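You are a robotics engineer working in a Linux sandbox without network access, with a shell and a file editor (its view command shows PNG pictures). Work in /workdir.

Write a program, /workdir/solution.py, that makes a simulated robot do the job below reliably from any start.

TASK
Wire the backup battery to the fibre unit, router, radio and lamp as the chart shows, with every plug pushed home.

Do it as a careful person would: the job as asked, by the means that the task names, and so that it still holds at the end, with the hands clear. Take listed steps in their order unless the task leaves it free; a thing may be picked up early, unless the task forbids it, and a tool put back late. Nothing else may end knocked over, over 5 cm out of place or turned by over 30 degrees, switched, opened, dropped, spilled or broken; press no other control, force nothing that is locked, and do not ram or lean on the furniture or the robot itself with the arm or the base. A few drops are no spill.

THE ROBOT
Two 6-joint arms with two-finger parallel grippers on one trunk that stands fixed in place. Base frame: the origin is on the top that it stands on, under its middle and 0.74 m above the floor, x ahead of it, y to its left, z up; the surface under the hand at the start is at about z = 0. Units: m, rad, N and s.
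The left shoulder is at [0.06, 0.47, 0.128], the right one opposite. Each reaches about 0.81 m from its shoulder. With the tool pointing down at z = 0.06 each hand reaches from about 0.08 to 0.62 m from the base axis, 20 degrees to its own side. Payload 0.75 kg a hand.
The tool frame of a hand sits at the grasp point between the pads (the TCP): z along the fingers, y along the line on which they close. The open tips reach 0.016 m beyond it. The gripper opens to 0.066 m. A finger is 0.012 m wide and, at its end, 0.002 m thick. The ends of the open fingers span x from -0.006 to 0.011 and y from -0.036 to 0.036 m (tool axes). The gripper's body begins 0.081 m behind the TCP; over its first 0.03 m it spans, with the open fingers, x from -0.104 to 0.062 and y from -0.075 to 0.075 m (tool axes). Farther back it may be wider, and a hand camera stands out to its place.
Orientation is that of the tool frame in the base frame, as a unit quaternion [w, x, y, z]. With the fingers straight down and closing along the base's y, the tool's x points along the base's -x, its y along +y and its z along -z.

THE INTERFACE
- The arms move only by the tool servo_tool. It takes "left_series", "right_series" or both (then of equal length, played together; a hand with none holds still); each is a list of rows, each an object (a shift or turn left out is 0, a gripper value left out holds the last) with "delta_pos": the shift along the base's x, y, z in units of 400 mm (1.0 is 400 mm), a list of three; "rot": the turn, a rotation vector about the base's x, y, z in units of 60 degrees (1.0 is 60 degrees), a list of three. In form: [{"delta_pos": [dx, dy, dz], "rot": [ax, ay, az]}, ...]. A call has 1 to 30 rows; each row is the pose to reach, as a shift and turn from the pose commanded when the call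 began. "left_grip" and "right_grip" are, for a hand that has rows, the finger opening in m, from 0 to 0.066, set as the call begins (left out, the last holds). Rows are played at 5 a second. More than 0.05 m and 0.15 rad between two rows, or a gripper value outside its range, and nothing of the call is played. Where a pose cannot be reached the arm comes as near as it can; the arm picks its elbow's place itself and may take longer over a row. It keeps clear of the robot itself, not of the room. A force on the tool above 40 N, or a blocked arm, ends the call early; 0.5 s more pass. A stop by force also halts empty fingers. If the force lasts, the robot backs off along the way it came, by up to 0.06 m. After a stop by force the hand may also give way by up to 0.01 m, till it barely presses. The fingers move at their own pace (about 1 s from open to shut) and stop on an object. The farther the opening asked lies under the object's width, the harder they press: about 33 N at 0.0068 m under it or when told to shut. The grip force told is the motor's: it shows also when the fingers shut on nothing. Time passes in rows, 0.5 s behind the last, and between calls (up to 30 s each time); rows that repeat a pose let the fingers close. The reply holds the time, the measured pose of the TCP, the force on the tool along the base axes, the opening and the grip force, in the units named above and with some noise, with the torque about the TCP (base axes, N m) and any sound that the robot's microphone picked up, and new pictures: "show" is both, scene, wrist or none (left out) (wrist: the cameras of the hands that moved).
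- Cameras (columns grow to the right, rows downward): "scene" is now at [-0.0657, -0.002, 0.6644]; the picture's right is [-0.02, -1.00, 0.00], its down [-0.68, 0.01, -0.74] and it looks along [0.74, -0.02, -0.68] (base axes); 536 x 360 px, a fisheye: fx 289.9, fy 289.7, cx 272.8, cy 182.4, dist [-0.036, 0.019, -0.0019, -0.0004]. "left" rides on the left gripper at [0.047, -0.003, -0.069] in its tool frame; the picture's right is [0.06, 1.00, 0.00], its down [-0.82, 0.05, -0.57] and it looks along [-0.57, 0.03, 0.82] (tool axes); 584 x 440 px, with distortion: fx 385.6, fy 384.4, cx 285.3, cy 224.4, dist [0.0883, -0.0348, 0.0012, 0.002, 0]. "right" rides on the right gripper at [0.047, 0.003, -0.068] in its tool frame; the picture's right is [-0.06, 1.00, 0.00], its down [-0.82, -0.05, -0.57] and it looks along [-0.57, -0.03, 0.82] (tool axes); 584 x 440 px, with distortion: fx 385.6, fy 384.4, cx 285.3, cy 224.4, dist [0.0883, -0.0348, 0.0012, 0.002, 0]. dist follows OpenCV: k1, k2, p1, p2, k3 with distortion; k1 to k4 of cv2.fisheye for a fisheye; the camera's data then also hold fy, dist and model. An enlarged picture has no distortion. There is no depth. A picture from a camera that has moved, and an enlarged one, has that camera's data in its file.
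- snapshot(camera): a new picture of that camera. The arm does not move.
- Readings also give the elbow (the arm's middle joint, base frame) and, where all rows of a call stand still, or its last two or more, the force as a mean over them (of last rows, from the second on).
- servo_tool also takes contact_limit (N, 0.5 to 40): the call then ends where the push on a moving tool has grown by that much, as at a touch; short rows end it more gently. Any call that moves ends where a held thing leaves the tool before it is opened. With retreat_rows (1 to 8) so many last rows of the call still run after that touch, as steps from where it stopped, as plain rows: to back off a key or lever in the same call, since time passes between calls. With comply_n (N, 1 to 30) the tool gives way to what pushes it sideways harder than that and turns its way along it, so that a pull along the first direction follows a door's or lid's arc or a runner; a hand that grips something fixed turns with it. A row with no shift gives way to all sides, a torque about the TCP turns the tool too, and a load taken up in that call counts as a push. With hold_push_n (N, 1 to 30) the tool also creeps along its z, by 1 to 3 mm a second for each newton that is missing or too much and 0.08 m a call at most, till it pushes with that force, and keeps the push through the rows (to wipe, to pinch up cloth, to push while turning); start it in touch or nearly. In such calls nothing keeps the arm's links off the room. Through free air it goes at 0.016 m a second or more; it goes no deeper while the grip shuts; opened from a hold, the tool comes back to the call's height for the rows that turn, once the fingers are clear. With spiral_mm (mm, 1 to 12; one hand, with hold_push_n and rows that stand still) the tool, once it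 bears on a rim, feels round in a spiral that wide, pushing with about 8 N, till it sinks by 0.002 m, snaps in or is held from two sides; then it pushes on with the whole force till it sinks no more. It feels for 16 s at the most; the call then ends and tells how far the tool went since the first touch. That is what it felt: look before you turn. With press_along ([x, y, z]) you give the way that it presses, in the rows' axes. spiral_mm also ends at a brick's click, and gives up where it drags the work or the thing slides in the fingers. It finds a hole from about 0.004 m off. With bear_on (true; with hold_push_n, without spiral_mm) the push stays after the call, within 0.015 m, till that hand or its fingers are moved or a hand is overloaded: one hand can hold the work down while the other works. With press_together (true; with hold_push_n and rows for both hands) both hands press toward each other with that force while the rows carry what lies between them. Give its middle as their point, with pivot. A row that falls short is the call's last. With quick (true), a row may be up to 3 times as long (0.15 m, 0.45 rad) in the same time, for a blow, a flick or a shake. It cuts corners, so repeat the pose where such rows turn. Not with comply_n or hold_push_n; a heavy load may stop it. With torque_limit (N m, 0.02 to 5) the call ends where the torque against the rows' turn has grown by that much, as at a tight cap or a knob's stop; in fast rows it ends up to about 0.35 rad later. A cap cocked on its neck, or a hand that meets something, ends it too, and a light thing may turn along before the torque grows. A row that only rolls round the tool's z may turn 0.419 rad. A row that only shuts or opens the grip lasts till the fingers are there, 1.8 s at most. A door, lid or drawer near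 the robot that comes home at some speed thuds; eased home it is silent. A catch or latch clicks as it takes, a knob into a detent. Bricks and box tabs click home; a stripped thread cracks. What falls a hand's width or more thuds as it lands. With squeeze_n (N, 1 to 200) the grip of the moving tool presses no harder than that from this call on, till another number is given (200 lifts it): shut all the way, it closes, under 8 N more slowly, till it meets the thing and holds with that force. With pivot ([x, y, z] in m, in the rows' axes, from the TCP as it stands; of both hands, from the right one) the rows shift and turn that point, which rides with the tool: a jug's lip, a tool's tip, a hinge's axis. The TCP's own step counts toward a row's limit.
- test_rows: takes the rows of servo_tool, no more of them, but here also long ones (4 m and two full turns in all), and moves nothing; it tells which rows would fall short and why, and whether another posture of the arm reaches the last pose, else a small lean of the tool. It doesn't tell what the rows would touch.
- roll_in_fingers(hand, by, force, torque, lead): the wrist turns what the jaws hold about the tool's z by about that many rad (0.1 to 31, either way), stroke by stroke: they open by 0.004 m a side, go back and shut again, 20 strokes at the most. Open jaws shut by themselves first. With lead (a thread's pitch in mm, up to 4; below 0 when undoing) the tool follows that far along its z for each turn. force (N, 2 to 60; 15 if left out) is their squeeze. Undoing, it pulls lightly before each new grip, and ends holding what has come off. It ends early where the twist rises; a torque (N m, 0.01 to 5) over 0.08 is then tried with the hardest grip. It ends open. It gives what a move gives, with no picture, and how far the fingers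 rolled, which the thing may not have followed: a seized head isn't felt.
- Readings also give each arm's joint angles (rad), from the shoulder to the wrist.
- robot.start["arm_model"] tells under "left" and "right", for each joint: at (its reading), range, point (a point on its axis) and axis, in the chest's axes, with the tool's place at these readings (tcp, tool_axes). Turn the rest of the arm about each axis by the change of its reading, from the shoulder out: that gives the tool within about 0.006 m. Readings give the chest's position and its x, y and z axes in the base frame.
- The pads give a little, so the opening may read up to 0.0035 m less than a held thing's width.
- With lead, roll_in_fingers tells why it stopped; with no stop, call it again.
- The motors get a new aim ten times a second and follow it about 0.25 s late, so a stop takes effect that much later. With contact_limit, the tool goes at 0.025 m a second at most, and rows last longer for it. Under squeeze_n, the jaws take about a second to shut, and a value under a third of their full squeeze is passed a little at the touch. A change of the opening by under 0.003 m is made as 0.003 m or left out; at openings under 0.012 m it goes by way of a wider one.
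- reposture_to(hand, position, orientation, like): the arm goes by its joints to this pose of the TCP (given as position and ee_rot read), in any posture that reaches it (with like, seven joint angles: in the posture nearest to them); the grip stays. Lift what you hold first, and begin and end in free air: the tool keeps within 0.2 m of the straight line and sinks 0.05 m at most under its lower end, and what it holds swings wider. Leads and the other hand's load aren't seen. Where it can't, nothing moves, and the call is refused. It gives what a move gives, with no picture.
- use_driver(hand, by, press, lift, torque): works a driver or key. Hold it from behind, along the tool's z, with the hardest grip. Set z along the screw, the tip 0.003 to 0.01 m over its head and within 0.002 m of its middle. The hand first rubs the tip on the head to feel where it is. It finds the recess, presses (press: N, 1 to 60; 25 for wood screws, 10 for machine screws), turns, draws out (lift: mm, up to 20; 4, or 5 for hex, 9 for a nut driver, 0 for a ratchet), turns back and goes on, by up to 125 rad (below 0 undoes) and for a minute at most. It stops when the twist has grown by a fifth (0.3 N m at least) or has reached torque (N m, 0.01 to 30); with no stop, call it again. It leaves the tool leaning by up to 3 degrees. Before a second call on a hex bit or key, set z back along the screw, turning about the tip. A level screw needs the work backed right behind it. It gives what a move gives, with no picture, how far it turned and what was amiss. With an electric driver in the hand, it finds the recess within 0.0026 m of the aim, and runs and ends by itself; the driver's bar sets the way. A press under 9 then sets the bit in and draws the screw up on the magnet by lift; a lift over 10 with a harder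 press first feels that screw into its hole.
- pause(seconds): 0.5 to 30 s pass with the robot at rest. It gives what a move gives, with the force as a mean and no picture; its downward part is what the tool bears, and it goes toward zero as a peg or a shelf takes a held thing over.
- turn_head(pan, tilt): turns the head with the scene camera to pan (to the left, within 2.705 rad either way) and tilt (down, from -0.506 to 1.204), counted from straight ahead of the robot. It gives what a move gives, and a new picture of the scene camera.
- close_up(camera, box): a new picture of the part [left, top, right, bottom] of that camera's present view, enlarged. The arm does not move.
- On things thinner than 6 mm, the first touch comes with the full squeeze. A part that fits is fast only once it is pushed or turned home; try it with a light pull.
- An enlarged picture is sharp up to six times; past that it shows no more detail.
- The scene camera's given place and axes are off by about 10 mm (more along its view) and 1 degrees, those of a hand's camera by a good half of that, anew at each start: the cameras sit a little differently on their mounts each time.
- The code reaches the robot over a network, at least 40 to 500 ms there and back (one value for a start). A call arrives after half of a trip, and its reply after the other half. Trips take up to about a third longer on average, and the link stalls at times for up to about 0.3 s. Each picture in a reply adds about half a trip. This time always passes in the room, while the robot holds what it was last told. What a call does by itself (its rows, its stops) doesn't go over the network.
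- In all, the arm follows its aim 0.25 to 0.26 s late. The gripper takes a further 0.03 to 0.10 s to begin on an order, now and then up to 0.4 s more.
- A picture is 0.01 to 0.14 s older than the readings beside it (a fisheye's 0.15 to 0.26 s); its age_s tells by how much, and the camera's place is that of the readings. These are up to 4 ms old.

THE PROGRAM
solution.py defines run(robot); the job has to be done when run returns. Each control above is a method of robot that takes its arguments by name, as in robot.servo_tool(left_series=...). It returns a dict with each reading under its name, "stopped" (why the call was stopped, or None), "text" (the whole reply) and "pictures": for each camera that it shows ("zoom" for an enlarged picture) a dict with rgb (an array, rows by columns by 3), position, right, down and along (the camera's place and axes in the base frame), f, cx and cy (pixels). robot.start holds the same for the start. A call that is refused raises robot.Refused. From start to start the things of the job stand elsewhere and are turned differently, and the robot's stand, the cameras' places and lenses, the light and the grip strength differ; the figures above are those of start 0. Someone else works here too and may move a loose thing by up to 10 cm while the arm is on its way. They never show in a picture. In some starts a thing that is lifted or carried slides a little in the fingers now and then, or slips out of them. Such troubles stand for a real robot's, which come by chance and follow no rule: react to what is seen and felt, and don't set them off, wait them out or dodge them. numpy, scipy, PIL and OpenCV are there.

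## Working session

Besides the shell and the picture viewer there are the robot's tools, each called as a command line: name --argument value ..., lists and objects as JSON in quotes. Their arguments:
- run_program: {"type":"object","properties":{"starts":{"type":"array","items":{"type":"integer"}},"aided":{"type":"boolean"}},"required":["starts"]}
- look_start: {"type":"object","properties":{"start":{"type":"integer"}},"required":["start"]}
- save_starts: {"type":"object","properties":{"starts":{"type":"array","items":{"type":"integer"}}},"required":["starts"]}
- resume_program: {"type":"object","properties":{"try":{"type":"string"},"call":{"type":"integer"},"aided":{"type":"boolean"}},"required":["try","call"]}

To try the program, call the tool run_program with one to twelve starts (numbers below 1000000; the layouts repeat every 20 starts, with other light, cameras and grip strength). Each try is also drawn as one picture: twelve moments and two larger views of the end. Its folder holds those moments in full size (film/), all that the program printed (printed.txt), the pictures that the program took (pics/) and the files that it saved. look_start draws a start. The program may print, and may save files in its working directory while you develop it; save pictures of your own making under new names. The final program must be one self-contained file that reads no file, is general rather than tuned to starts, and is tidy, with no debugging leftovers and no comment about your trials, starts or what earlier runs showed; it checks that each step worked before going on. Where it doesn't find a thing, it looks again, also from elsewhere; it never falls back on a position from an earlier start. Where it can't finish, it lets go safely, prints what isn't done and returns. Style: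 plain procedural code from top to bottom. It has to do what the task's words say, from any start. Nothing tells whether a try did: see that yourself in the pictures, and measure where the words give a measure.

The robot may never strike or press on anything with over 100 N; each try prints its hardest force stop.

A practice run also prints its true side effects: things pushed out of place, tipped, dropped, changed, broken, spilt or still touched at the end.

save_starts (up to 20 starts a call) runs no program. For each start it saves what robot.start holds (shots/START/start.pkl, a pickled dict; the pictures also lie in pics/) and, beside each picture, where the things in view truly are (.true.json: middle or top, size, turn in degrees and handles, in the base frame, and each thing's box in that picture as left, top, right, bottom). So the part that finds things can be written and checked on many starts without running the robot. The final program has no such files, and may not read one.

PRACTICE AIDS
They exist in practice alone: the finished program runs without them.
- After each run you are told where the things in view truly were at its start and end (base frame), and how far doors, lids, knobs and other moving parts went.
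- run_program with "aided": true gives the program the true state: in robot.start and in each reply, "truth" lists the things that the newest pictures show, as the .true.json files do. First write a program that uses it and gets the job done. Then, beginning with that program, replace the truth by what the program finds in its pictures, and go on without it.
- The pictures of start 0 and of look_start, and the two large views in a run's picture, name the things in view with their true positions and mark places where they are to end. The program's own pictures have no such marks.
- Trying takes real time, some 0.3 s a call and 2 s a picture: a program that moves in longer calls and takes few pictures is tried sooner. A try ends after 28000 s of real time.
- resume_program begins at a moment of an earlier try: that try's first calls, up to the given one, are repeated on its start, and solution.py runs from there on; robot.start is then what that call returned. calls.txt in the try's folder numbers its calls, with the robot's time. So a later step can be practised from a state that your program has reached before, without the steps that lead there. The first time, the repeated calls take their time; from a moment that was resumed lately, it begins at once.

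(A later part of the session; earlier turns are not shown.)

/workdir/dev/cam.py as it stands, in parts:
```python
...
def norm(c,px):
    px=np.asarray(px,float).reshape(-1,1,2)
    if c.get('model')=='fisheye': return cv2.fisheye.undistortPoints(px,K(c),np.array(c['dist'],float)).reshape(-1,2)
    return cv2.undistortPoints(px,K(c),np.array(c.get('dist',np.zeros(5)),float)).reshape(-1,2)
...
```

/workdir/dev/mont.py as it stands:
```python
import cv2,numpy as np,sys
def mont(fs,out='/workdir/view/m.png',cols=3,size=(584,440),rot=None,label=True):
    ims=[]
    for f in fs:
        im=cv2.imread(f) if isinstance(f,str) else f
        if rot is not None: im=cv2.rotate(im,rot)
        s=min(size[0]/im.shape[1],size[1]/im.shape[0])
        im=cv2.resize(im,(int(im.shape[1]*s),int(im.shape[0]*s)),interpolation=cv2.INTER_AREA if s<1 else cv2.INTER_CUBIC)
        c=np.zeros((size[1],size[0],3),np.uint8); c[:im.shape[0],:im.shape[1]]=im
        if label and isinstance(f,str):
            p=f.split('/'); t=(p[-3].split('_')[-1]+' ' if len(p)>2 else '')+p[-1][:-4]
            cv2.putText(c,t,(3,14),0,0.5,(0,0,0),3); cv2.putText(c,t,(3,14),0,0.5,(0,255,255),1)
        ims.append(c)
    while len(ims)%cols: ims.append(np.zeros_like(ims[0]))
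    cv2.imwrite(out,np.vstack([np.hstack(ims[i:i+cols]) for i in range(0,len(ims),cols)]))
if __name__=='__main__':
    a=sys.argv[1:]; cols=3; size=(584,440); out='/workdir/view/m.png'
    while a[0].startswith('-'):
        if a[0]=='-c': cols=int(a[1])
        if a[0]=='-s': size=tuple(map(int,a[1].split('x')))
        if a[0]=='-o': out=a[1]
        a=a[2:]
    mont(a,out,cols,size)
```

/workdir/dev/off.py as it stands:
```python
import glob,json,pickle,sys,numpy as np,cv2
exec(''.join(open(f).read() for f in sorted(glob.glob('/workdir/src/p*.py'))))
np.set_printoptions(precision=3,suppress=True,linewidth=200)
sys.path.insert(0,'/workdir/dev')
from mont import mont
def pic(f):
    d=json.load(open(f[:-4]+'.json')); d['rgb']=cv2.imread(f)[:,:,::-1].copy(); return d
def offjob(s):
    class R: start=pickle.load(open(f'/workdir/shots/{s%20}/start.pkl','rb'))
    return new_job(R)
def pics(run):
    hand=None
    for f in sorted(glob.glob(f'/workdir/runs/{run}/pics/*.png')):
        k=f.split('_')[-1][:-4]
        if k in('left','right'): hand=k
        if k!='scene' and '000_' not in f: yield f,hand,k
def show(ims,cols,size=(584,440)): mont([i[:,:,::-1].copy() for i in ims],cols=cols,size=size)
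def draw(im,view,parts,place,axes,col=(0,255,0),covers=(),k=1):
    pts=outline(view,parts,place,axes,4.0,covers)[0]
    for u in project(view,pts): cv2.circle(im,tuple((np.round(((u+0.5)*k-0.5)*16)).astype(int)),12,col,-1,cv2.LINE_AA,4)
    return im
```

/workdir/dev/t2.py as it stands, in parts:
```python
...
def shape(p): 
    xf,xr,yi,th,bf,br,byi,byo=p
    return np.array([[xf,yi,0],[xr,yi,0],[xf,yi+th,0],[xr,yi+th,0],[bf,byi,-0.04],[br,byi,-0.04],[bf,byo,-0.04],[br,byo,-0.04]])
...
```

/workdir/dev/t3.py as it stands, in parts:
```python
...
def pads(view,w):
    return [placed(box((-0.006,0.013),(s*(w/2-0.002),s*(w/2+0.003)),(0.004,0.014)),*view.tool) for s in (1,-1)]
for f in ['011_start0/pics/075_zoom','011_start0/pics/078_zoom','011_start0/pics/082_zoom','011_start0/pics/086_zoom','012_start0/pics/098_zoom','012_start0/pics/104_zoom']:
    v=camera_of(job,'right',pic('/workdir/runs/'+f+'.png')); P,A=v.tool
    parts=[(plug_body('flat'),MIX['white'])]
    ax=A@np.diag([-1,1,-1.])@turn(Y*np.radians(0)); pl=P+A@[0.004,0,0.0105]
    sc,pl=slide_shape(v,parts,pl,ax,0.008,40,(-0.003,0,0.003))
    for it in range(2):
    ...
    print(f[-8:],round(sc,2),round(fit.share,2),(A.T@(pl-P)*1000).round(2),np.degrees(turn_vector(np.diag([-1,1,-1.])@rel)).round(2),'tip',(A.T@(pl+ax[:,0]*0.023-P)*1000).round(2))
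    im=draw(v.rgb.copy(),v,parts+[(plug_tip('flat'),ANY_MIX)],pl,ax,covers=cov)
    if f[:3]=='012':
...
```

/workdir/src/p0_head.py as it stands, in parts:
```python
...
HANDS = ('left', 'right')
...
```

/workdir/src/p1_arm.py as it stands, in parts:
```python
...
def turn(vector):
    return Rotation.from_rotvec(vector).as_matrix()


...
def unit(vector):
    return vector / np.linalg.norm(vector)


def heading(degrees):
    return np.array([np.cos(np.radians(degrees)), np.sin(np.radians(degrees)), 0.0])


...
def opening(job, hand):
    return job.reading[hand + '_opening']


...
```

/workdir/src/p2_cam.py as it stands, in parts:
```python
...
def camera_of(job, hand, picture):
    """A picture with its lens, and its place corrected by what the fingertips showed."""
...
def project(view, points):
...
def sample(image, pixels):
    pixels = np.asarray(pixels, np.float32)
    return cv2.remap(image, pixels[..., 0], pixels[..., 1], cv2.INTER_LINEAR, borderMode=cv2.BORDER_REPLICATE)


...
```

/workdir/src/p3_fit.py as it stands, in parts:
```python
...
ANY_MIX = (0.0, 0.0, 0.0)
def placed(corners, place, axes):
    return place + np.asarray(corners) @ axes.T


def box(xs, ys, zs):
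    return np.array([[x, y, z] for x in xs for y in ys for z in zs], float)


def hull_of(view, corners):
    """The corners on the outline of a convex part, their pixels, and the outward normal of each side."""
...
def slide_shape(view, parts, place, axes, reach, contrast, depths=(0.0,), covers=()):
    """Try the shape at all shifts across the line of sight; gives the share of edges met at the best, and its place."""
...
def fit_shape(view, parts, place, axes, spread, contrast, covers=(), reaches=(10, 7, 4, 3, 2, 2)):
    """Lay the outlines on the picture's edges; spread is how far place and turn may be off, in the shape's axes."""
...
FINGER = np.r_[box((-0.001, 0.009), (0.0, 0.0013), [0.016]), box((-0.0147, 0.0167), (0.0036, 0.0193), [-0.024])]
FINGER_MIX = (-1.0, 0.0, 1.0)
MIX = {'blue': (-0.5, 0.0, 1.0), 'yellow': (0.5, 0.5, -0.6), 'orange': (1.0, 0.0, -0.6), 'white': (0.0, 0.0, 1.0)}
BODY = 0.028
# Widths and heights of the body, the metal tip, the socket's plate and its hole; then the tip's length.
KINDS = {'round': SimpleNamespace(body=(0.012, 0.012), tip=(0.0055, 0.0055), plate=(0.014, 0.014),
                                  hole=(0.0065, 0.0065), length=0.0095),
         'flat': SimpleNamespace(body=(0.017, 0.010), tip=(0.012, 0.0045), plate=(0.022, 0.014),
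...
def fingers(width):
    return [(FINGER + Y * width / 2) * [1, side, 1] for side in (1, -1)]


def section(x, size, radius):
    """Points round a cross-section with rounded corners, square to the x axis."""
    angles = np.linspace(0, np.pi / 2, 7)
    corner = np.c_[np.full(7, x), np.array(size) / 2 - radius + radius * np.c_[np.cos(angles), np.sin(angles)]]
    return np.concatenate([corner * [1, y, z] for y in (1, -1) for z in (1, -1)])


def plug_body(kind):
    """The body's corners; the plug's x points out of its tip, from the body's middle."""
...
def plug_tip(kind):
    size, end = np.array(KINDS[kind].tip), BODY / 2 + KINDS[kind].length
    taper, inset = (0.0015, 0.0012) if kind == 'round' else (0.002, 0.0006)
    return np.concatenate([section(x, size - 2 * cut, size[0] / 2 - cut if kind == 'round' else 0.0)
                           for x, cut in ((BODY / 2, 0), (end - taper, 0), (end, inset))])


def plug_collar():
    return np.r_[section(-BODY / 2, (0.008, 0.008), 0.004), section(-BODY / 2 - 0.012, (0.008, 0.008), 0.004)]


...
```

```bash
cd /workdir; python3 - <<'E'
s=open('src/p3_fit.py').read()
s=s.replace("body=(0.012, 0.012), tip=(0.0055, 0.0055)","body=(0.01245, 0.01245), tip=(0.0055, 0.0055)").replace("length=0.0095)","length=0.0093)")
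a=s.index("    taper, inset = ("); b=s.index("def plug_collar")
s=s[:a]+'''    nose = size / 2 if kind == 'round' else size * [1, 0.5] - [0.0012, 0]
    return np.concatenate([section(x, across, across[0] / 2 if kind == 'round' else 0.0)
                           for x, across in ((BODY / 2, size), (end - 0.002, size), (end, nose))])


'''+s[b:]
open('src/p3_fit.py','w').write(s)
s=open('dev/t3.py').read()
s=s.replace("box((-0.006,0.013),(s*(w/2-0.002),s*(w/2+0.003)),(0.004,0.014))","box((-0.004,0.011),(s*(w/2-0.002),s*(w/2+0.003)),(0.008,0.011))")
s=s.replace("parts=[(plug_body('flat'),MIX['white'])]","parts=[(plug_body('flat'),MIX['white']),(plug_tip('flat'),ANY_MIX)]").replace("parts+[(plug_tip('flat'),ANY_MIX)]","parts")
s=s.replace("np.radians(0)); pl=P+A@[0.004,0,0.0105]","np.radians(12)); pl=P+A@[0.001,0,0.012]").replace("sc,pl=slide_shape(v,parts,pl,ax,0.008,40,(-0.003,0,0.003))","sc,pl=slide_shape(v,parts[:1],pl,ax,0.004,40,(0,))")
open('dev/t3.py','w').write(s)
E
python3 dev/t4.py; cp view/m.png view/m2.png; python3 dev/t3.py
```

```text
005 0.97 1.0 [-0.001 -0.008  0.005] [-0.932 -0.359 -1.822]
008 0.98 1.0 [-0.002 -0.005  0.004] [-0.822  0.504 -3.63 ]
012 0.98 1.0 [ 0.001 -0.005  0.006] [-0.175 -0.544  4.021]
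015 0.95 0.98 [-0.001 -0.004  0.004] [-0.571 -0.272 -2.735]
027 1.0 1.0 [0.002 0.005 0.005] [-359.176   -2.727    1.123]
031 1.0 1.0 [ 0.001  0.    -0.003] [-361.473   -3.87    -1.829]
075_zoom 0.6 0.81 [ 1.05  0.07 12.23] [ 1.53 11.1  -0.93] tip [-21.52  -0.25  16.67]
078_zoom 0.58 0.87 [ 1.16  0.07 11.53] [ 1.37 14.2  -1.03] tip [-21.14  -0.27  17.18]
082_zoom 0.59 0.78 [ 1.    0.06 12.36] [ 1.32 10.95 -0.84] tip [-21.58  -0.23  16.73]
086_zoom 0.58 0.78 [ 1.13  0.09 13.27] [ 1.3   5.09 -0.97] tip [-21.77  -0.28  15.31]
098_zoom 0.59 0.93 [ 1.02  0.08 11.85] [ 1.29 13.42 -0.8 ] tip [-21.35  -0.18  17.19]
   socket 1.0 0.84 [11.25 -2.25  5.1 ] [1.35 0.53 0.61] [0.318 0.007 0.039]
104_zoom 0.61 0.87 [ 0.88 -0.   13.05] [ 1.82  8.05 -0.42] tip [-21.9   -0.12  16.27]
   socket 0.98 0.75 [ 1.44 -2.2   3.05] [0.84 5.77 0.2 ] [0.317 0.007 0.039]
```

View /workdir/view/m.png

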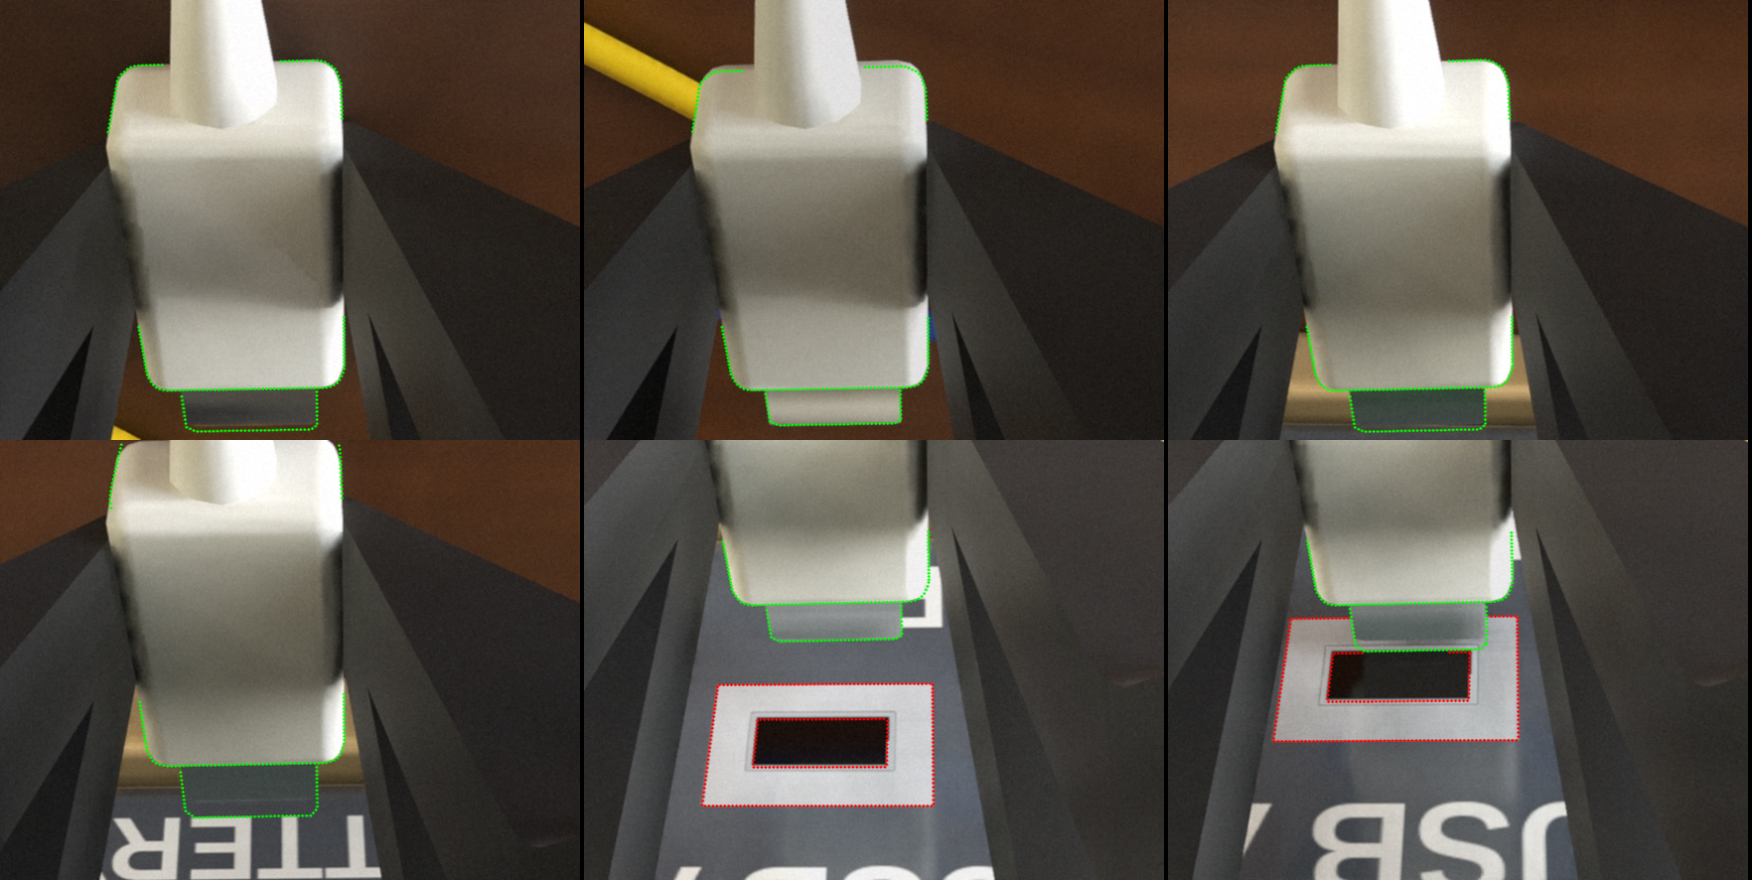

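```bash
cd /workdir; python3 - <<'E'
exec(open('/workdir/dev/off.py').read())
ims=[]
for s in (0,2,3,7):
    job=offjob(s); can=np.zeros((400,1500,3),np.uint8); best=np.full((400,1500),9.0)
    xs,ys=np.meshgrid(0.68-np.arange(400)*0.001,0.75-np.arange(1500)*0.001,indexing='ij'); G=np.stack([xs,ys,0*xs+0.003],-1)
    for f,hand,k in pics(f'019_start{s}'):
        if k=='zoom': continue
        v=camera_of(job,hand,pic(f))
        if v.place[2]<0.3: continue
        u=project(v,G); ok=(u[...,0]>0)&(u[...,0]<583)&(u[...,1]>0)&(u[...,1]<439)
        d=np.linalg.norm(u-[292,100],axis=2)/400; d[~ok]=10
        m=d<best; can[m]=sample(v.rgb,u)[m]; best[m]=d[m]
    ims.append(can)
show(ims,1,(1200,320))
E
python3 dev/mont.py -o view/m2.png -c 2 -s 804x540 shots/1/pics/000_scene.png shots/5/pics/000_scene.png
```

```text
(no output)
```

View /workdir/view/m.png

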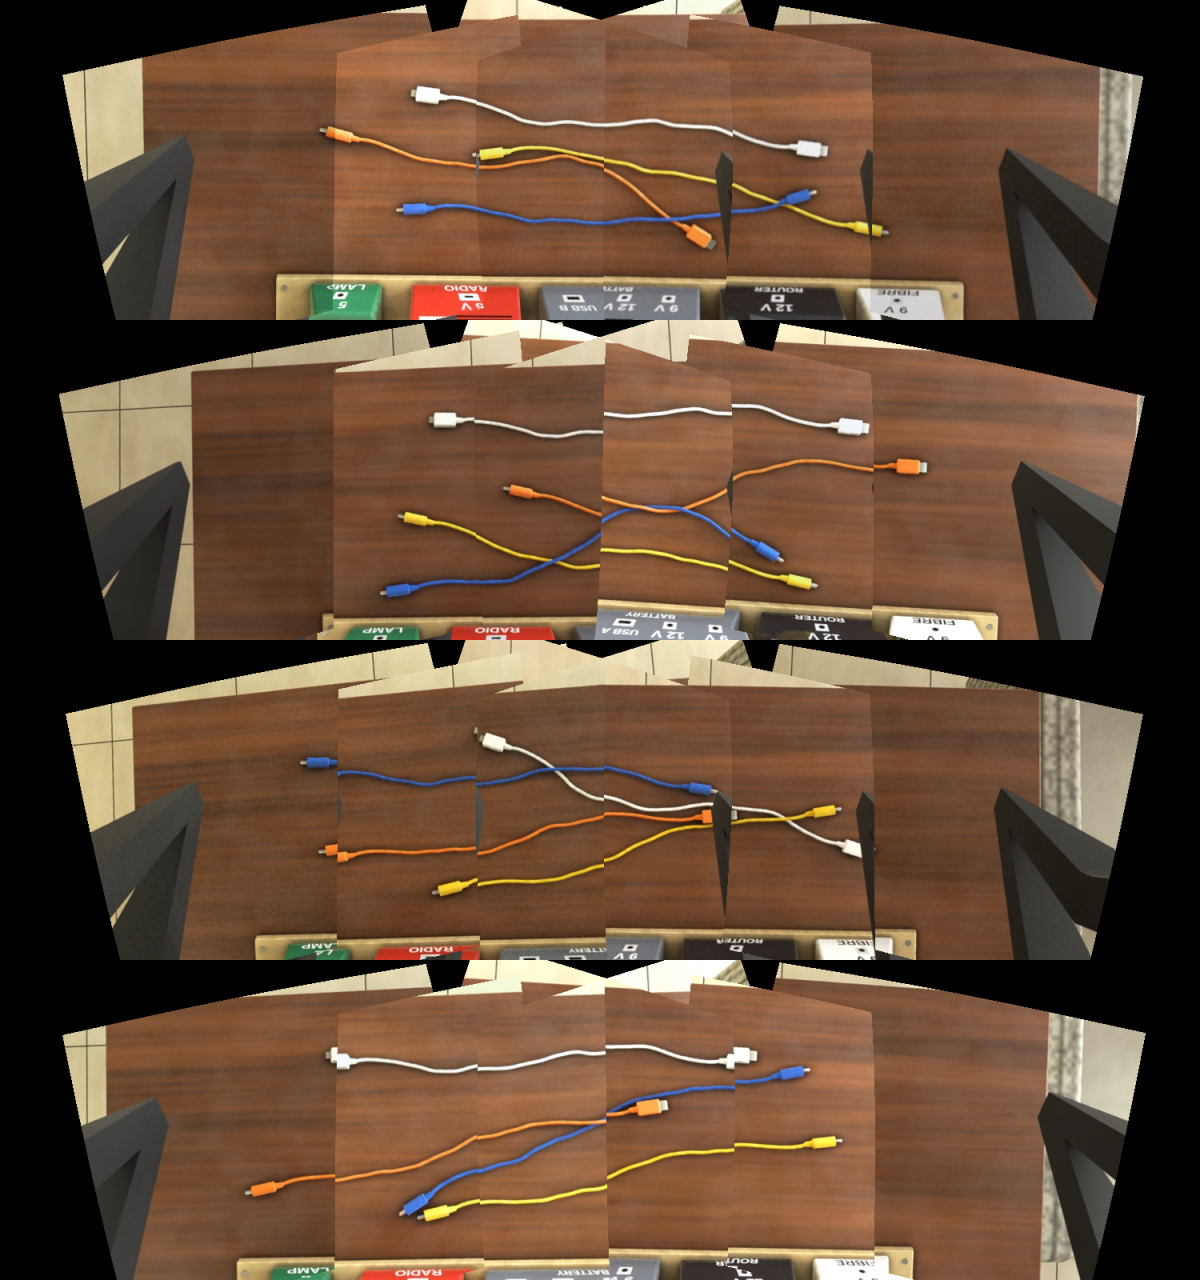

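View /workdir/view/m2.png

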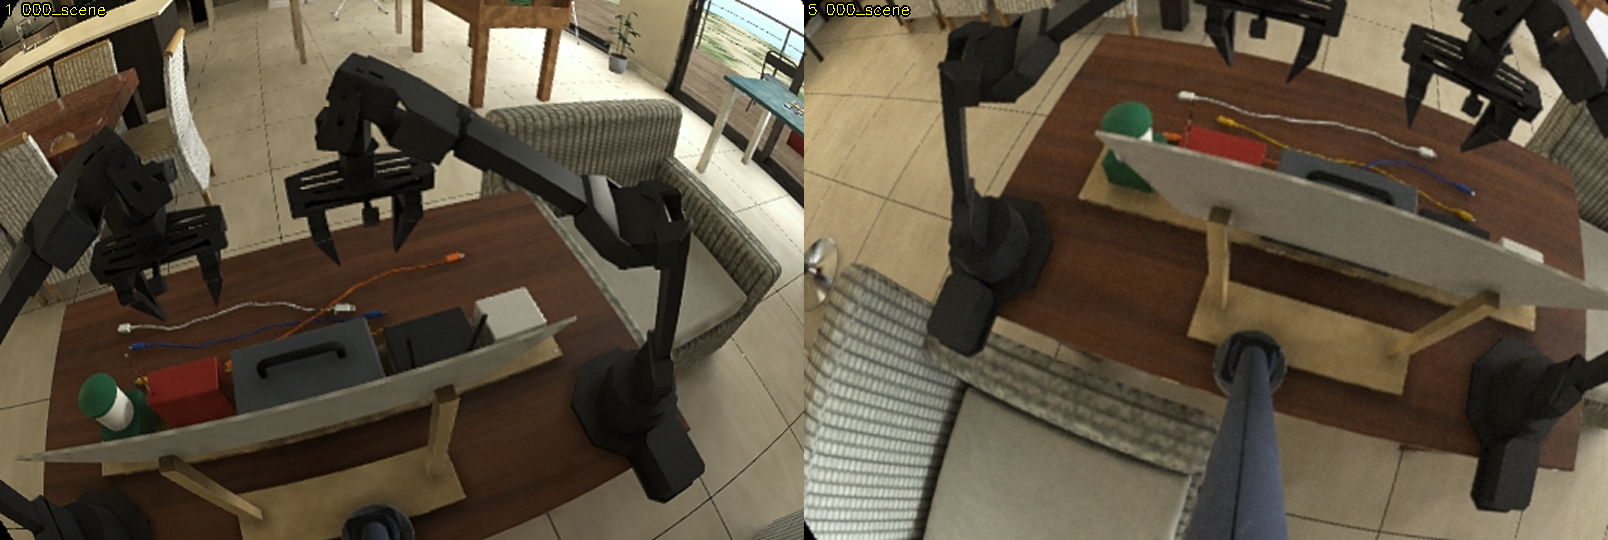

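```bash
cd /workdir; python3 dev/mont.py -c 2 -s 876x660 runs/019_start0/pics/{020_left,017_left,071_right,068_right}.png
```

```text
(no output)
```

View /workdir/view/m.png

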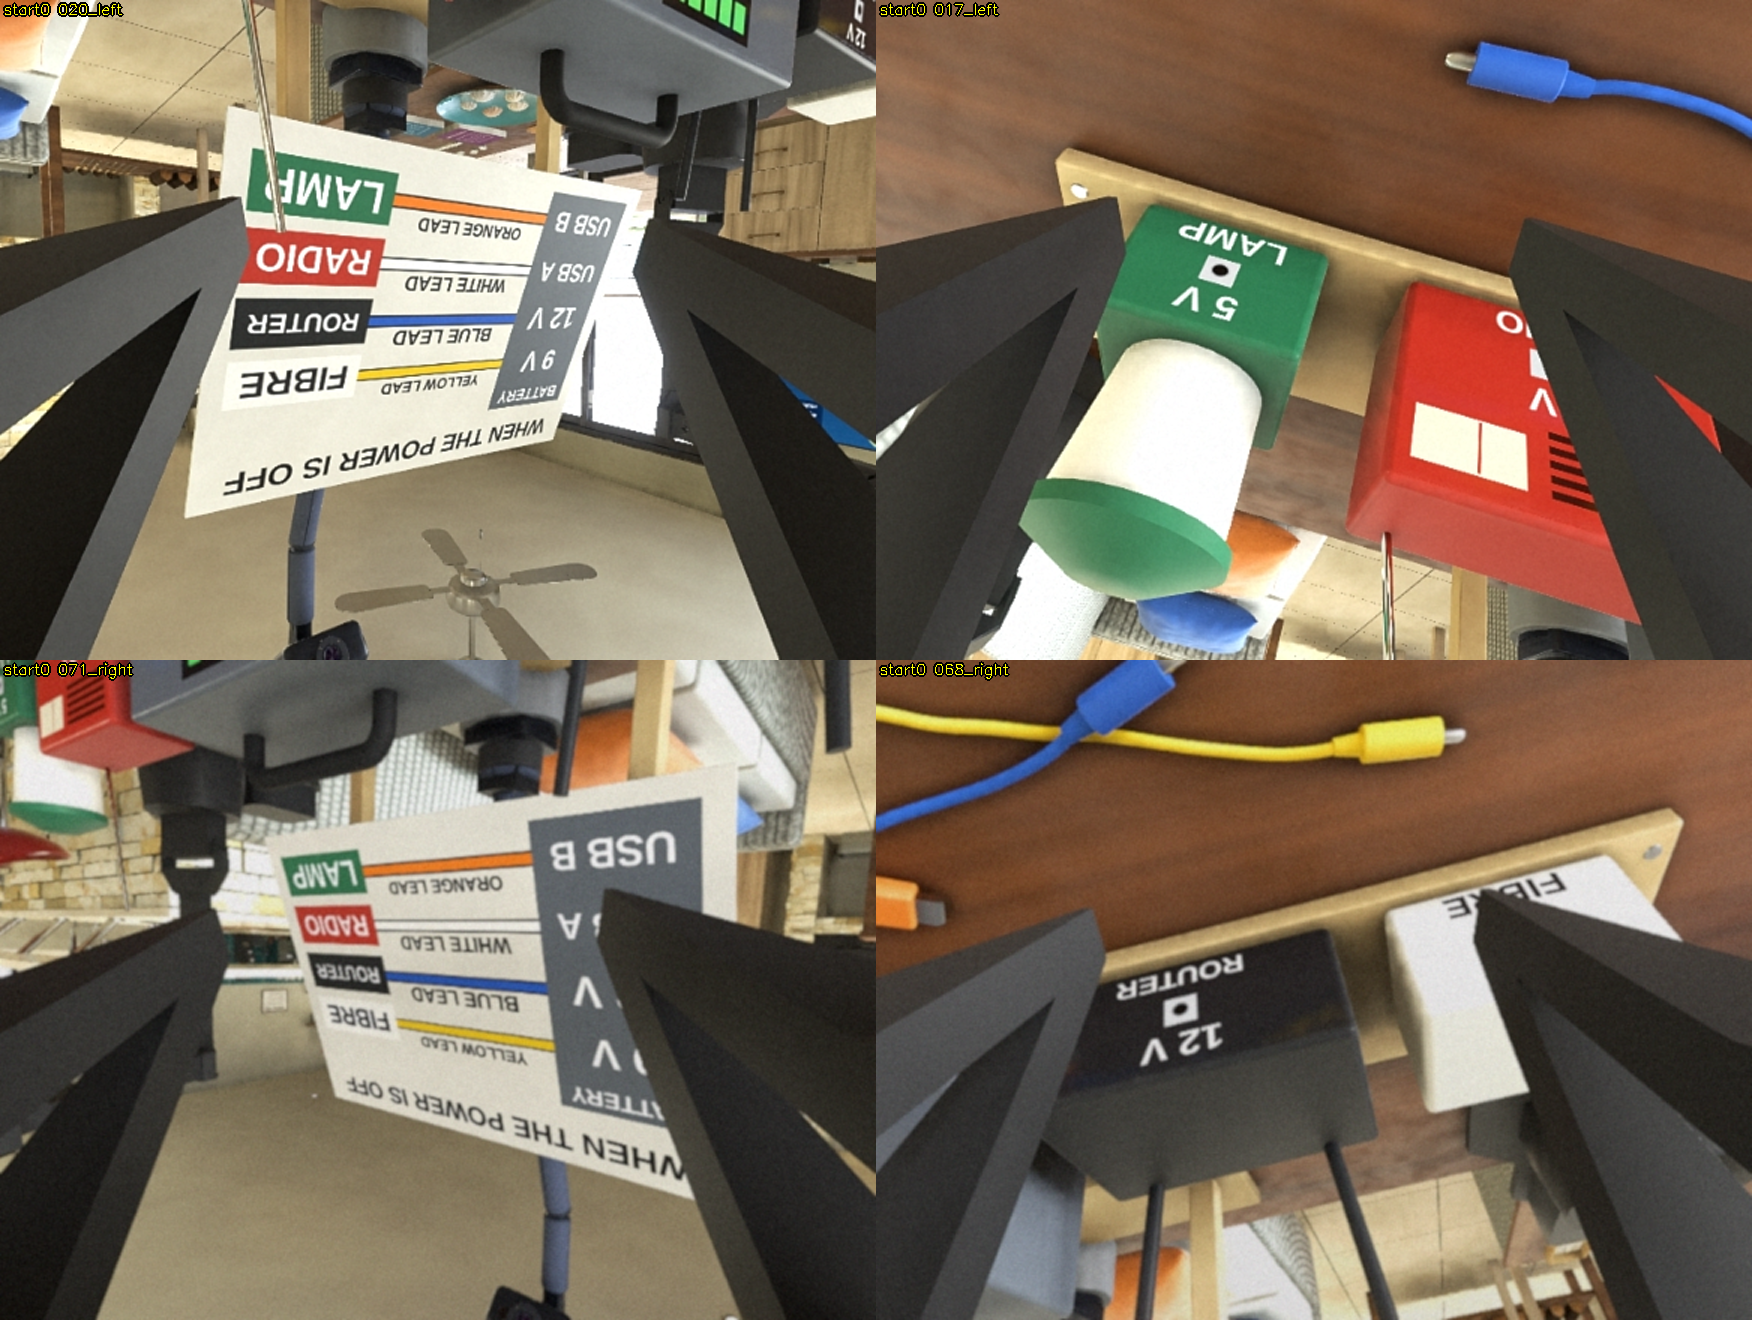

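```bash
cd /workdir; python3 - <<'E'
exec(open('/workdir/dev/off.py').read())
job=offjob(0); job.mount['right'].error=np.array([4.7,2.8,-6.7])/1000; job.mount['left'].error=np.array([-1,-2.1,-6.5])/1000
def ray(v,u):
    from scipy.optimize import least_squares
    r=least_squares(lambda p: project(v,v.place+v.axes@[p[0],p[1],1])-u,[0,0]); return v.place,unit(v.axes@[*r.x,1])
V={n:camera_of(job,n.split('_')[1],pic(f'runs/019_start0/pics/{n}.png')) for n in('020_left','017_left','071_right','068_right')}
def tri(*obs):
    A=np.zeros((3,3));b=np.zeros(3)
    for n,u in obs:
        o,d=ray(V[n],np.array(u)/1.5); M=np.eye(3)-np.outer(d,d); A+=M;b+=M@o
    return np.linalg.solve(A,b)
def atz(n,u,z):
    o,d=ray(V[n],np.array(u)/1.5); return o+d*(z-o[2])/d[2]
def atx(n,u,x):
    o,d=ray(V[n],np.array(u)/1.5); return o+d*(x-o[0])/d[0]
print('radio ant top',tri(('020_left',(282,232)),('071_right',(122,220))),'base',atz('017_left',(1387-876,535),0.104))
b1=atz('068_right',(1157-876,1185-660),0.068);b2=atz('068_right',(1332-876,1147-660),0.068);print(b1,b2)
print(atx('071_right',(562,135),b1[0]),atx('071_right',(838,92),b2[0]), tri(('020_left',(680,200)),('071_right',(562,135))),tri(('020_left',(746,210)),('071_right',(838,92))))
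E
```

```text
radio ant top [0.268 0.196 0.194] base [0.275 0.225 0.104]
[ 0.239 -0.187  0.068] [ 0.223 -0.274  0.068]
[ 0.239 -0.183  0.169] [ 0.223 -0.284  0.174] [ 0.231 -0.177  0.159] [ 0.236 -0.284  0.162]
```

```bash
cd /workdir; cat > src/p4_table.py <<'E'
# ---------------------------------------------------------------- finding the leads on the table

COLOURS = tuple(MIX)


def colour_of(rgb):
    """The number of the lead colour that each pixel is nearest to."""
    red, green, blue = np.moveaxis(np.asarray(rgb, float), -1, 0)
    return np.select([blue > 1.35 * red, blue > 0.68 * red, green - blue > 0.7 * (red - blue)],
                     [COLOURS.index(name) for name in ('blue', 'white', 'yellow')], COLOURS.index('orange'))


def table_map(job, hand, view, middle, half, height=0.004):
    """The table round a point as seen from above, 1 mm a cell: the cells, which are seen, and the lead colour in each."""
    xs, ys = (middle[k] + np.arange(-half[k], half[k], 0.001) for k in (0, 1))
    cells = np.stack(np.meshgrid(xs, ys, [height], indexing='ij'), -1)[:, :, 0]
    pixels = project(view, cells)
    free = np.ones(view.rgb.shape[:2], np.uint8)
    for corners in fingers(opening(job, hand)):
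        longer = np.r_[corners, corners[4:] + (corners[4:] - corners[:4]) * 0.3]
        cv2.fillConvexPoly(free, np.clip(hull_of(view, placed(longer, *view.tool))[1], -9000, 9000).astype(np.int32), 0)
    free = cv2.erode(free, np.ones((7, 7)), borderValue=0)
    seen = (sample(free, pixels) > 0) & ((cells - job.board.place) @ job.board.axes[:, 0] > 0.022)
    rgb = sample(view.rgb, pixels)
    if seen.any():
        rgb[~seen] = np.median(rgb[seen], axis=0)
    wood = cv2.medianBlur(rgb, 51).astype(float) + 1
    colours = colour_of(rgb)
    stands_out = np.where(colours == COLOURS.index('blue'), rgb[..., 2] > 1.3 * wood[..., 2],
                          (rgb / wood)[..., :2].mean(-1) > 1.27)
    return SimpleNamespace(cells=cells, seen=seen, colours=np.where(seen & stands_out, colours, -1))


def plug_guesses(table, colour):
    """Where the map holds something of this colour with the outline of a plug, the likeliest first."""
    own = (table.colours == COLOURS.index(colour)).astype(np.float32)
    own_or_hidden = np.maximum(own, 0.5 * ((table.colours >= 0) | ~table.seen)).astype(np.float32)
    x, y = np.mgrid[-30:31, -30:31]
    scores, angles = [], np.arange(0, 360, 10)
    for angle in angles:
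        along, across = x * heading(angle)[0] + y * heading(angle)[1], abs(y * heading(angle)[0] - x * heading(angle)[1])
        body, collar = (abs(along) < 13) & (across < 5.5), (abs(along + 22) < 6) & (across < 2.5)
        flanks, ahead = (abs(along) < 18) & (abs(across - 12.5) < 2), (abs(along - 22) < 5) & (across < 7)
        scores.append(cv2.filter2D(own_or_hidden, -1, body / body.sum(), borderType=cv2.BORDER_CONSTANT)
                      + cv2.filter2D(own, -1, 0.3 * (body / body.sum() + collar / collar.sum() - ahead / ahead.sum())
                                     - flanks / flanks.sum(), borderType=cv2.BORDER_CONSTANT))
    best, guesses = np.max(scores, 0), []
    while best.max() > 0.88 and len(guesses) < 4:
        row, column = np.unravel_index(best.argmax(), best.shape)
        guesses.append(SimpleNamespace(place=table.cells[row, column] * [1, 1, 0] + 0.006 * Z, score=best.max(),
                                       axes=turn(Z * np.radians(angles[np.argmax(scores, 0)[row, column]]))))
        cv2.circle(best, (int(column), int(row)), 24, 0, -1)
    return guesses


def fit_plug(view, colour, kind, place, axes, spread, covers, reaches=(12, 8, 5, 3, 2, 2)):
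    parts = [(plug_body(kind), MIX[colour])]
    fit = SimpleNamespace(place=place, axes=axes)
    for stage in (reaches, (3, 2, 2)):
        fit = fit_shape(view, parts, fit.place, fit.axes, spread, 20,
                        [*covers, placed(plug_collar(), fit.place, fit.axes)], stage)
    return SimpleNamespace(colour=colour, kind=kind, **vars(fit))


def recognise_plug(job, hand, view, guess, colour, kinds):
    """The plug near a guess in an enlarged picture, of the kind whose body and tip fit best; or None."""
    covers = [placed(corners, *view.tool) for corners in fingers(opening(job, hand))]
    span = np.linalg.norm(guess.place - view.place)
    best, found = 0.0, None
    for kind in kinds:
        _, place = slide_shape(view, [(plug_body(kind), MIX[colour])], guess.place, guess.axes, 0.006, 40,
                               np.linspace(-0.09, 0.09, 7) * span, covers)
        plug = fit_plug(view, colour, kind, place, guess.axes, [0.05 * span] * 3 + [0.03, 0.03, 0.1], covers)
        for axes in (plug.axes, plug.axes * [-1, -1, 1]):
            metal = slide_shape(view, [(plug_tip(kind), METAL_MIX)], plug.place, axes, 0.0004, 25,
                                covers=[*covers, placed(plug_body(kind), plug.place, axes)])[0]
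            if plug.share > 0.6 and abs(plug.place[2]) < 0.03 and plug.share + 0.5 * metal > best:
                best, found = plug.share + 0.5 * metal, SimpleNamespace(**{**vars(plug), 'axes': axes, 'metal': metal})
    return found


E
sed -i 's/^FINGER_MIX = (-1.0, 0.0, 1.0)/FINGER_MIX = (-1.0, 0.0, 1.0)\nMETAL_MIX = (-0.6, 0.0, 1.0)/' src/p3_fit.py
cat >> dev/off.py <<'E'
ERR={(0,'left'):(-1,-2.1,-6.5),(0,'right'):(4.7,2.8,-6.7),(1,'left'):(-6.9,-2.5,6),(2,'left'):(2.4,-1.8,-6.7),(2,'right'):(-0.6,0.6,-2.3),(3,'left'):(4,-2.9,-8.6),(3,'right'):(11.2,3,-14.2),(4,'left'):(5.1,-.9,-5.8),(5,'left'):(-9.8,3,6.1),(6,'left'):(-.8,7.2,-.4),(6,'right'):(-.8,.4,-.4),(7,'left'):(-7.4,2.3,5.6),(7,'right'):(-3.1,-6.9,-2.2),(8,'left'):(-2.2,1.1,-4.2),(9,'left'):(2.4,-.3,-7.1),(9,'right'):(-4.8,4.1,5.9)}
def caljob(s):
    job=offjob(s)
    for h in HANDS: job.mount[h].error=np.array(ERR.get((s,h),(0,0,0)))/1000
    job.board=SimpleNamespace(place=np.array([0.3,0,0]),axes=np.eye(3))
    return job
PAL=np.array([[0,0,255],[255,255,0],[255,100,0],[255,255,255],[0,0,0]],np.uint8)
E
cat > dev/t7.py <<'E'
exec(open('/workdir/dev/off.py').read())
import time
ims=[]; KIN={'white':('flat','small'),'orange':('flat','round'),'blue':('round',),'yellow':('round',)}
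for s in map(int,sys.argv[1:]):
    job=caljob(s)
    for f,hand,k in pics(f'019_start{s}'):
        if k=='zoom': continue
        v=camera_of(job,hand,pic(f))
        if v.place[2]<0.3: continue
        t0=time.time()
        t=table_map(job,hand,v,(0.48,v.place[1]),(0.17,0.2)); im=PAL[t.colours]; im[~t.seen]=60; out=[]
        for c in COLOURS:
            for g in plug_guesses(t,c):
                p=recognise_plug(job,hand,v,g,c,KIN[c])
                ij=((g.place-t.cells[0,0])[:2]*1000).astype(int); cv2.arrowedLine(im,(int(ij[1]),int(ij[0])),(int(ij[1]+30*g.axes[1,0]),int(ij[0]+30*g.axes[0,0])),(0,255,0) if p else (255,0,255),2)
                out.append('%s%.2f'%(c[0],g.score)+('(%s %.2f %.2f%s)'%(p.kind[0],p.share,p.metal,'' if p.axes[:,0]@g.axes[:,0]>0 else ' FLIP') if p else '-'))
        print(s,f[-13:-4],' '.join(out)); ims.append(im[::-1,::-1])
print(time.time()-t0)
show(ims,6,(300,255))
E
python3 dev/t7.py 0 3 7 9 5 1 8 4
```

```text
0 /006_left y1.00(r 0.64 0.00) o1.57(r 1.00 1.00) o1.28- o1.25(f 0.61 0.26 FLIP) o1.22(f 0.61 0.00) w1.59(f 0.89 0.48 FLIP) w1.25-
0 /009_left b1.60(r 1.00 0.00) b1.08(r 0.81 0.00) y1.38(r 0.97 0.00) y1.04- y0.96- y0.91- o1.46(r 1.00 0.00) o1.08- o1.06- o1.05- w1.57(f 1.00 0.71) w1.13-
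0 /012_left y1.60(r 1.00 0.00) y0.99- y0.94- o1.11(r 0.76 0.39 FLIP) o1.10(r 0.76 0.22 FLIP) o1.10- o1.04- w1.59(s 1.00 1.00) w1.12-
0 057_right y1.59(r 1.00 1.00) y1.08(r 0.72 0.00) y0.89(r 0.67 0.00) o1.23- o1.15- o1.10- o1.08-
0 060_right b1.59(r 1.00 1.00) b1.10(r 0.73 0.00) b0.92- y1.36- y0.89- y0.88- y0.88- o1.59(f 1.00 1.00) o1.34(r 0.79 0.00) o1.32- o1.25(f 0.83 0.28) w1.60(f 0.82 0.92 FLIP) w1.32(f 1.00 1.00 FLIP) w1.03- w0.98-
0 063_right b0.92- b0.90- b0.89- y0.94- o1.60(f 1.00 1.00) o1.38- o1.28(f 0.78 0.06 FLIP) o1.24(f 0.79 0.02) w1.56(s 1.00 0.69 FLIP) w0.96- w0.92- w0.90-
3 /006_left b1.60(r 1.00 0.00) b0.98- y1.12- y0.89- o1.59(r 1.00 0.00) o1.00(r 0.93 0.00) w1.48- w1.44- w1.34- w1.33-
3 /009_left b1.60(r 1.00 0.00) b0.98(r 0.75 0.00) y1.58(r 1.00 0.00) y1.05(r 0.74 0.00) o1.29- w1.55(f 1.00 0.70) w1.41- w1.41- w1.40-
3 /012_left b0.89- y0.91- w1.58(f 1.00 0.75 FLIP) w1.56- w1.44- w1.25-
3 049_right w1.59(f 1.00 1.00) w1.50- w1.27(f 0.90 0.16) w1.25(f 1.00 1.00 FLIP)
3 052_right y1.59(r 1.00 0.00) y0.99(r 0.75 0.00) o1.47(f 1.00 0.97) o1.02(f 0.70 0.04 FLIP) w1.57- w1.45- w1.35- w1.12-
3 055_right b1.59(r 1.00 0.00) b1.00- b0.91- y1.02- y0.94- o1.05- w1.46- w1.17- w0.90- w0.89-
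7 /006_left b0.98(r 1.00 0.00) o1.58(r 1.00 0.00) o1.02(r 0.93 0.00) w1.60(f 1.00 0.69) w1.55- w1.40- w1.27-
7 /009_left b1.59(r 1.00 0.00) b1.10(r 0.64 0.00) y1.59(r 1.00 1.00) y1.05(r 0.74 0.00) w1.60(f 1.00 0.75) w1.55- w1.41- w1.25-
7 /013_left b0.93- b0.89- y0.95- o1.59(f 1.00 0.00) o0.97(f 0.97 0.00) w1.55- w1.36- w0.90- w0.89-
7 060_right b1.59(r 0.96 0.00) b1.21- w1.47- w1.45- w1.45- w1.43-
7 063_right b1.60(r 1.00 0.00) b1.03(r 0.73 0.00) y1.57(r 1.00 0.00) y0.99- w1.60(f 1.00 1.00) w1.26(f 1.00 1.00 FLIP)
7 067_right b1.59(r 1.00 1.00) b0.99(r 0.92 1.00 FLIP) b0.92- b0.91- o1.59(f 1.00 1.00) o0.96(f 0.77 0.03 FLIP) w1.60(f 0.66 0.81 FLIP) w1.21(f 0.97 1.00 FLIP) w0.92-
9 /006_left b1.60(r 1.00 0.00) b1.00(r 0.73 0.00) w1.57(f 1.00 0.74) w1.12- w1.02- w1.00-
9 /009_left b0.98- b0.92(r 0.86 0.00) b0.89- y1.48(r 1.00 0.00) y1.03(r 0.69 0.00) o1.59(r 1.00 0.00) o0.98(r 0.71 0.00) w1.59(f 1.00 0.86) w1.36- w1.19- w1.13-
9 /012_left b0.89- y1.34- w1.24- w0.90-
9 055_right y1.56(r 1.00 0.00) y0.98(r 0.83 0.00) o1.07(r 0.75 0.07) o1.01- o0.98(r 0.72 0.00) o0.89(r 0.79 0.00) w1.07-
9 058_right b1.60(r 1.00 1.00) b1.14(r 0.71 0.00) y1.60(r 1.00 0.00) y1.05(r 0.94 0.00) y0.93- o1.57(f 1.00 1.00) o0.97- o0.96(r 0.71 0.00) o0.94(r 0.74 0.00) w1.54(f 1.00 1.00) w1.23(f 0.97 1.00 FLIP) w0.97-
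9 061_right b1.60(r 1.00 1.00) b1.14- b0.90- y0.93- o1.00(f 1.00 0.00) o0.99- o0.93- o0.91(r 0.84 0.00) w1.60(f 1.00 1.00) w1.24(f 0.92 1.00 FLIP) w0.91-
5 /006_left o1.60(r 0.94 0.00) o1.55- o1.41- o1.13(r 0.73 0.00)
5 /009_left b1.60(r 0.97 0.00) b1.09(r 0.71 0.00) y1.49(r 1.00 1.00) y1.03(r 0.77 0.00) o1.59(r 1.00 0.00) o1.03(r 0.63 0.00) o1.00- o0.96- w1.60(f 1.00 0.74 FLIP) w1.09- w0.88-
5 /012_left b1.60(r 1.00 1.00 FLIP) b1.10(r 0.68 1.00) b0.92- b0.89- y1.49(r 1.00 1.00) y1.02(r 0.73 0.00) o0.88- w0.90-
1 /006_left b1.59(r 1.00 1.00) b0.97(r 0.74 0.00) y1.60(r 1.00 1.00) y1.00- w1.59(f 1.00 0.77) w1.35- w1.13- w1.10(f 0.94 0.80 FLIP)
1 /009_left y1.26- o1.48(r 0.87 1.00) o1.02(r 0.76 0.00) w1.56(f 1.00 0.75) w1.43- w1.23- w1.05-
1 /012_left o1.40- o0.94- w1.60(f 0.84 0.78 FLIP) w1.32(f 0.94 1.00 FLIP) w1.26-
8 /006_left o1.60(r 1.00 0.00) o0.98(r 0.64 0.00)
8 /009_left b1.60(r 1.00 0.00) b1.08(r 0.89 0.00) b0.95- y1.58(r 1.00 1.00) y1.05(r 0.69 0.00) o1.34(f 0.90 0.55) o0.93- w1.57(f 1.00 0.82) w1.09(f 0.64 0.98 FLIP) w0.90-
8 /012_left b1.60(r 1.00 1.00 FLIP) b1.08(r 0.82 0.00) b0.89- y1.24- y0.93- y0.89- o1.59(f 1.00 0.60) o1.02(f 0.93 0.61 FLIP) w0.91- w0.90- w0.90-
4 /006_left b1.60(r 1.00 0.00) b1.02(r 0.63 0.00) b0.90- y1.54(r 0.90 0.00) y0.90- o1.60(r 1.00 0.00) o0.95- o0.95- o0.90- w1.57(f 1.00 0.71) w1.48- w1.40- w1.20-
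4 /009_left b1.60(r 1.00 0.95 FLIP) b1.11(r 0.70 0.85) y1.58(r 1.00 0.00) y1.04(r 0.72 0.00) o0.95- w1.56(f 1.00 0.84) w1.50- w1.44- w1.20-
4 /012_left b0.88- o0.99- o0.91- o0.89- w1.52- w1.41- w1.15- w0.93-
2.008359670639038
```

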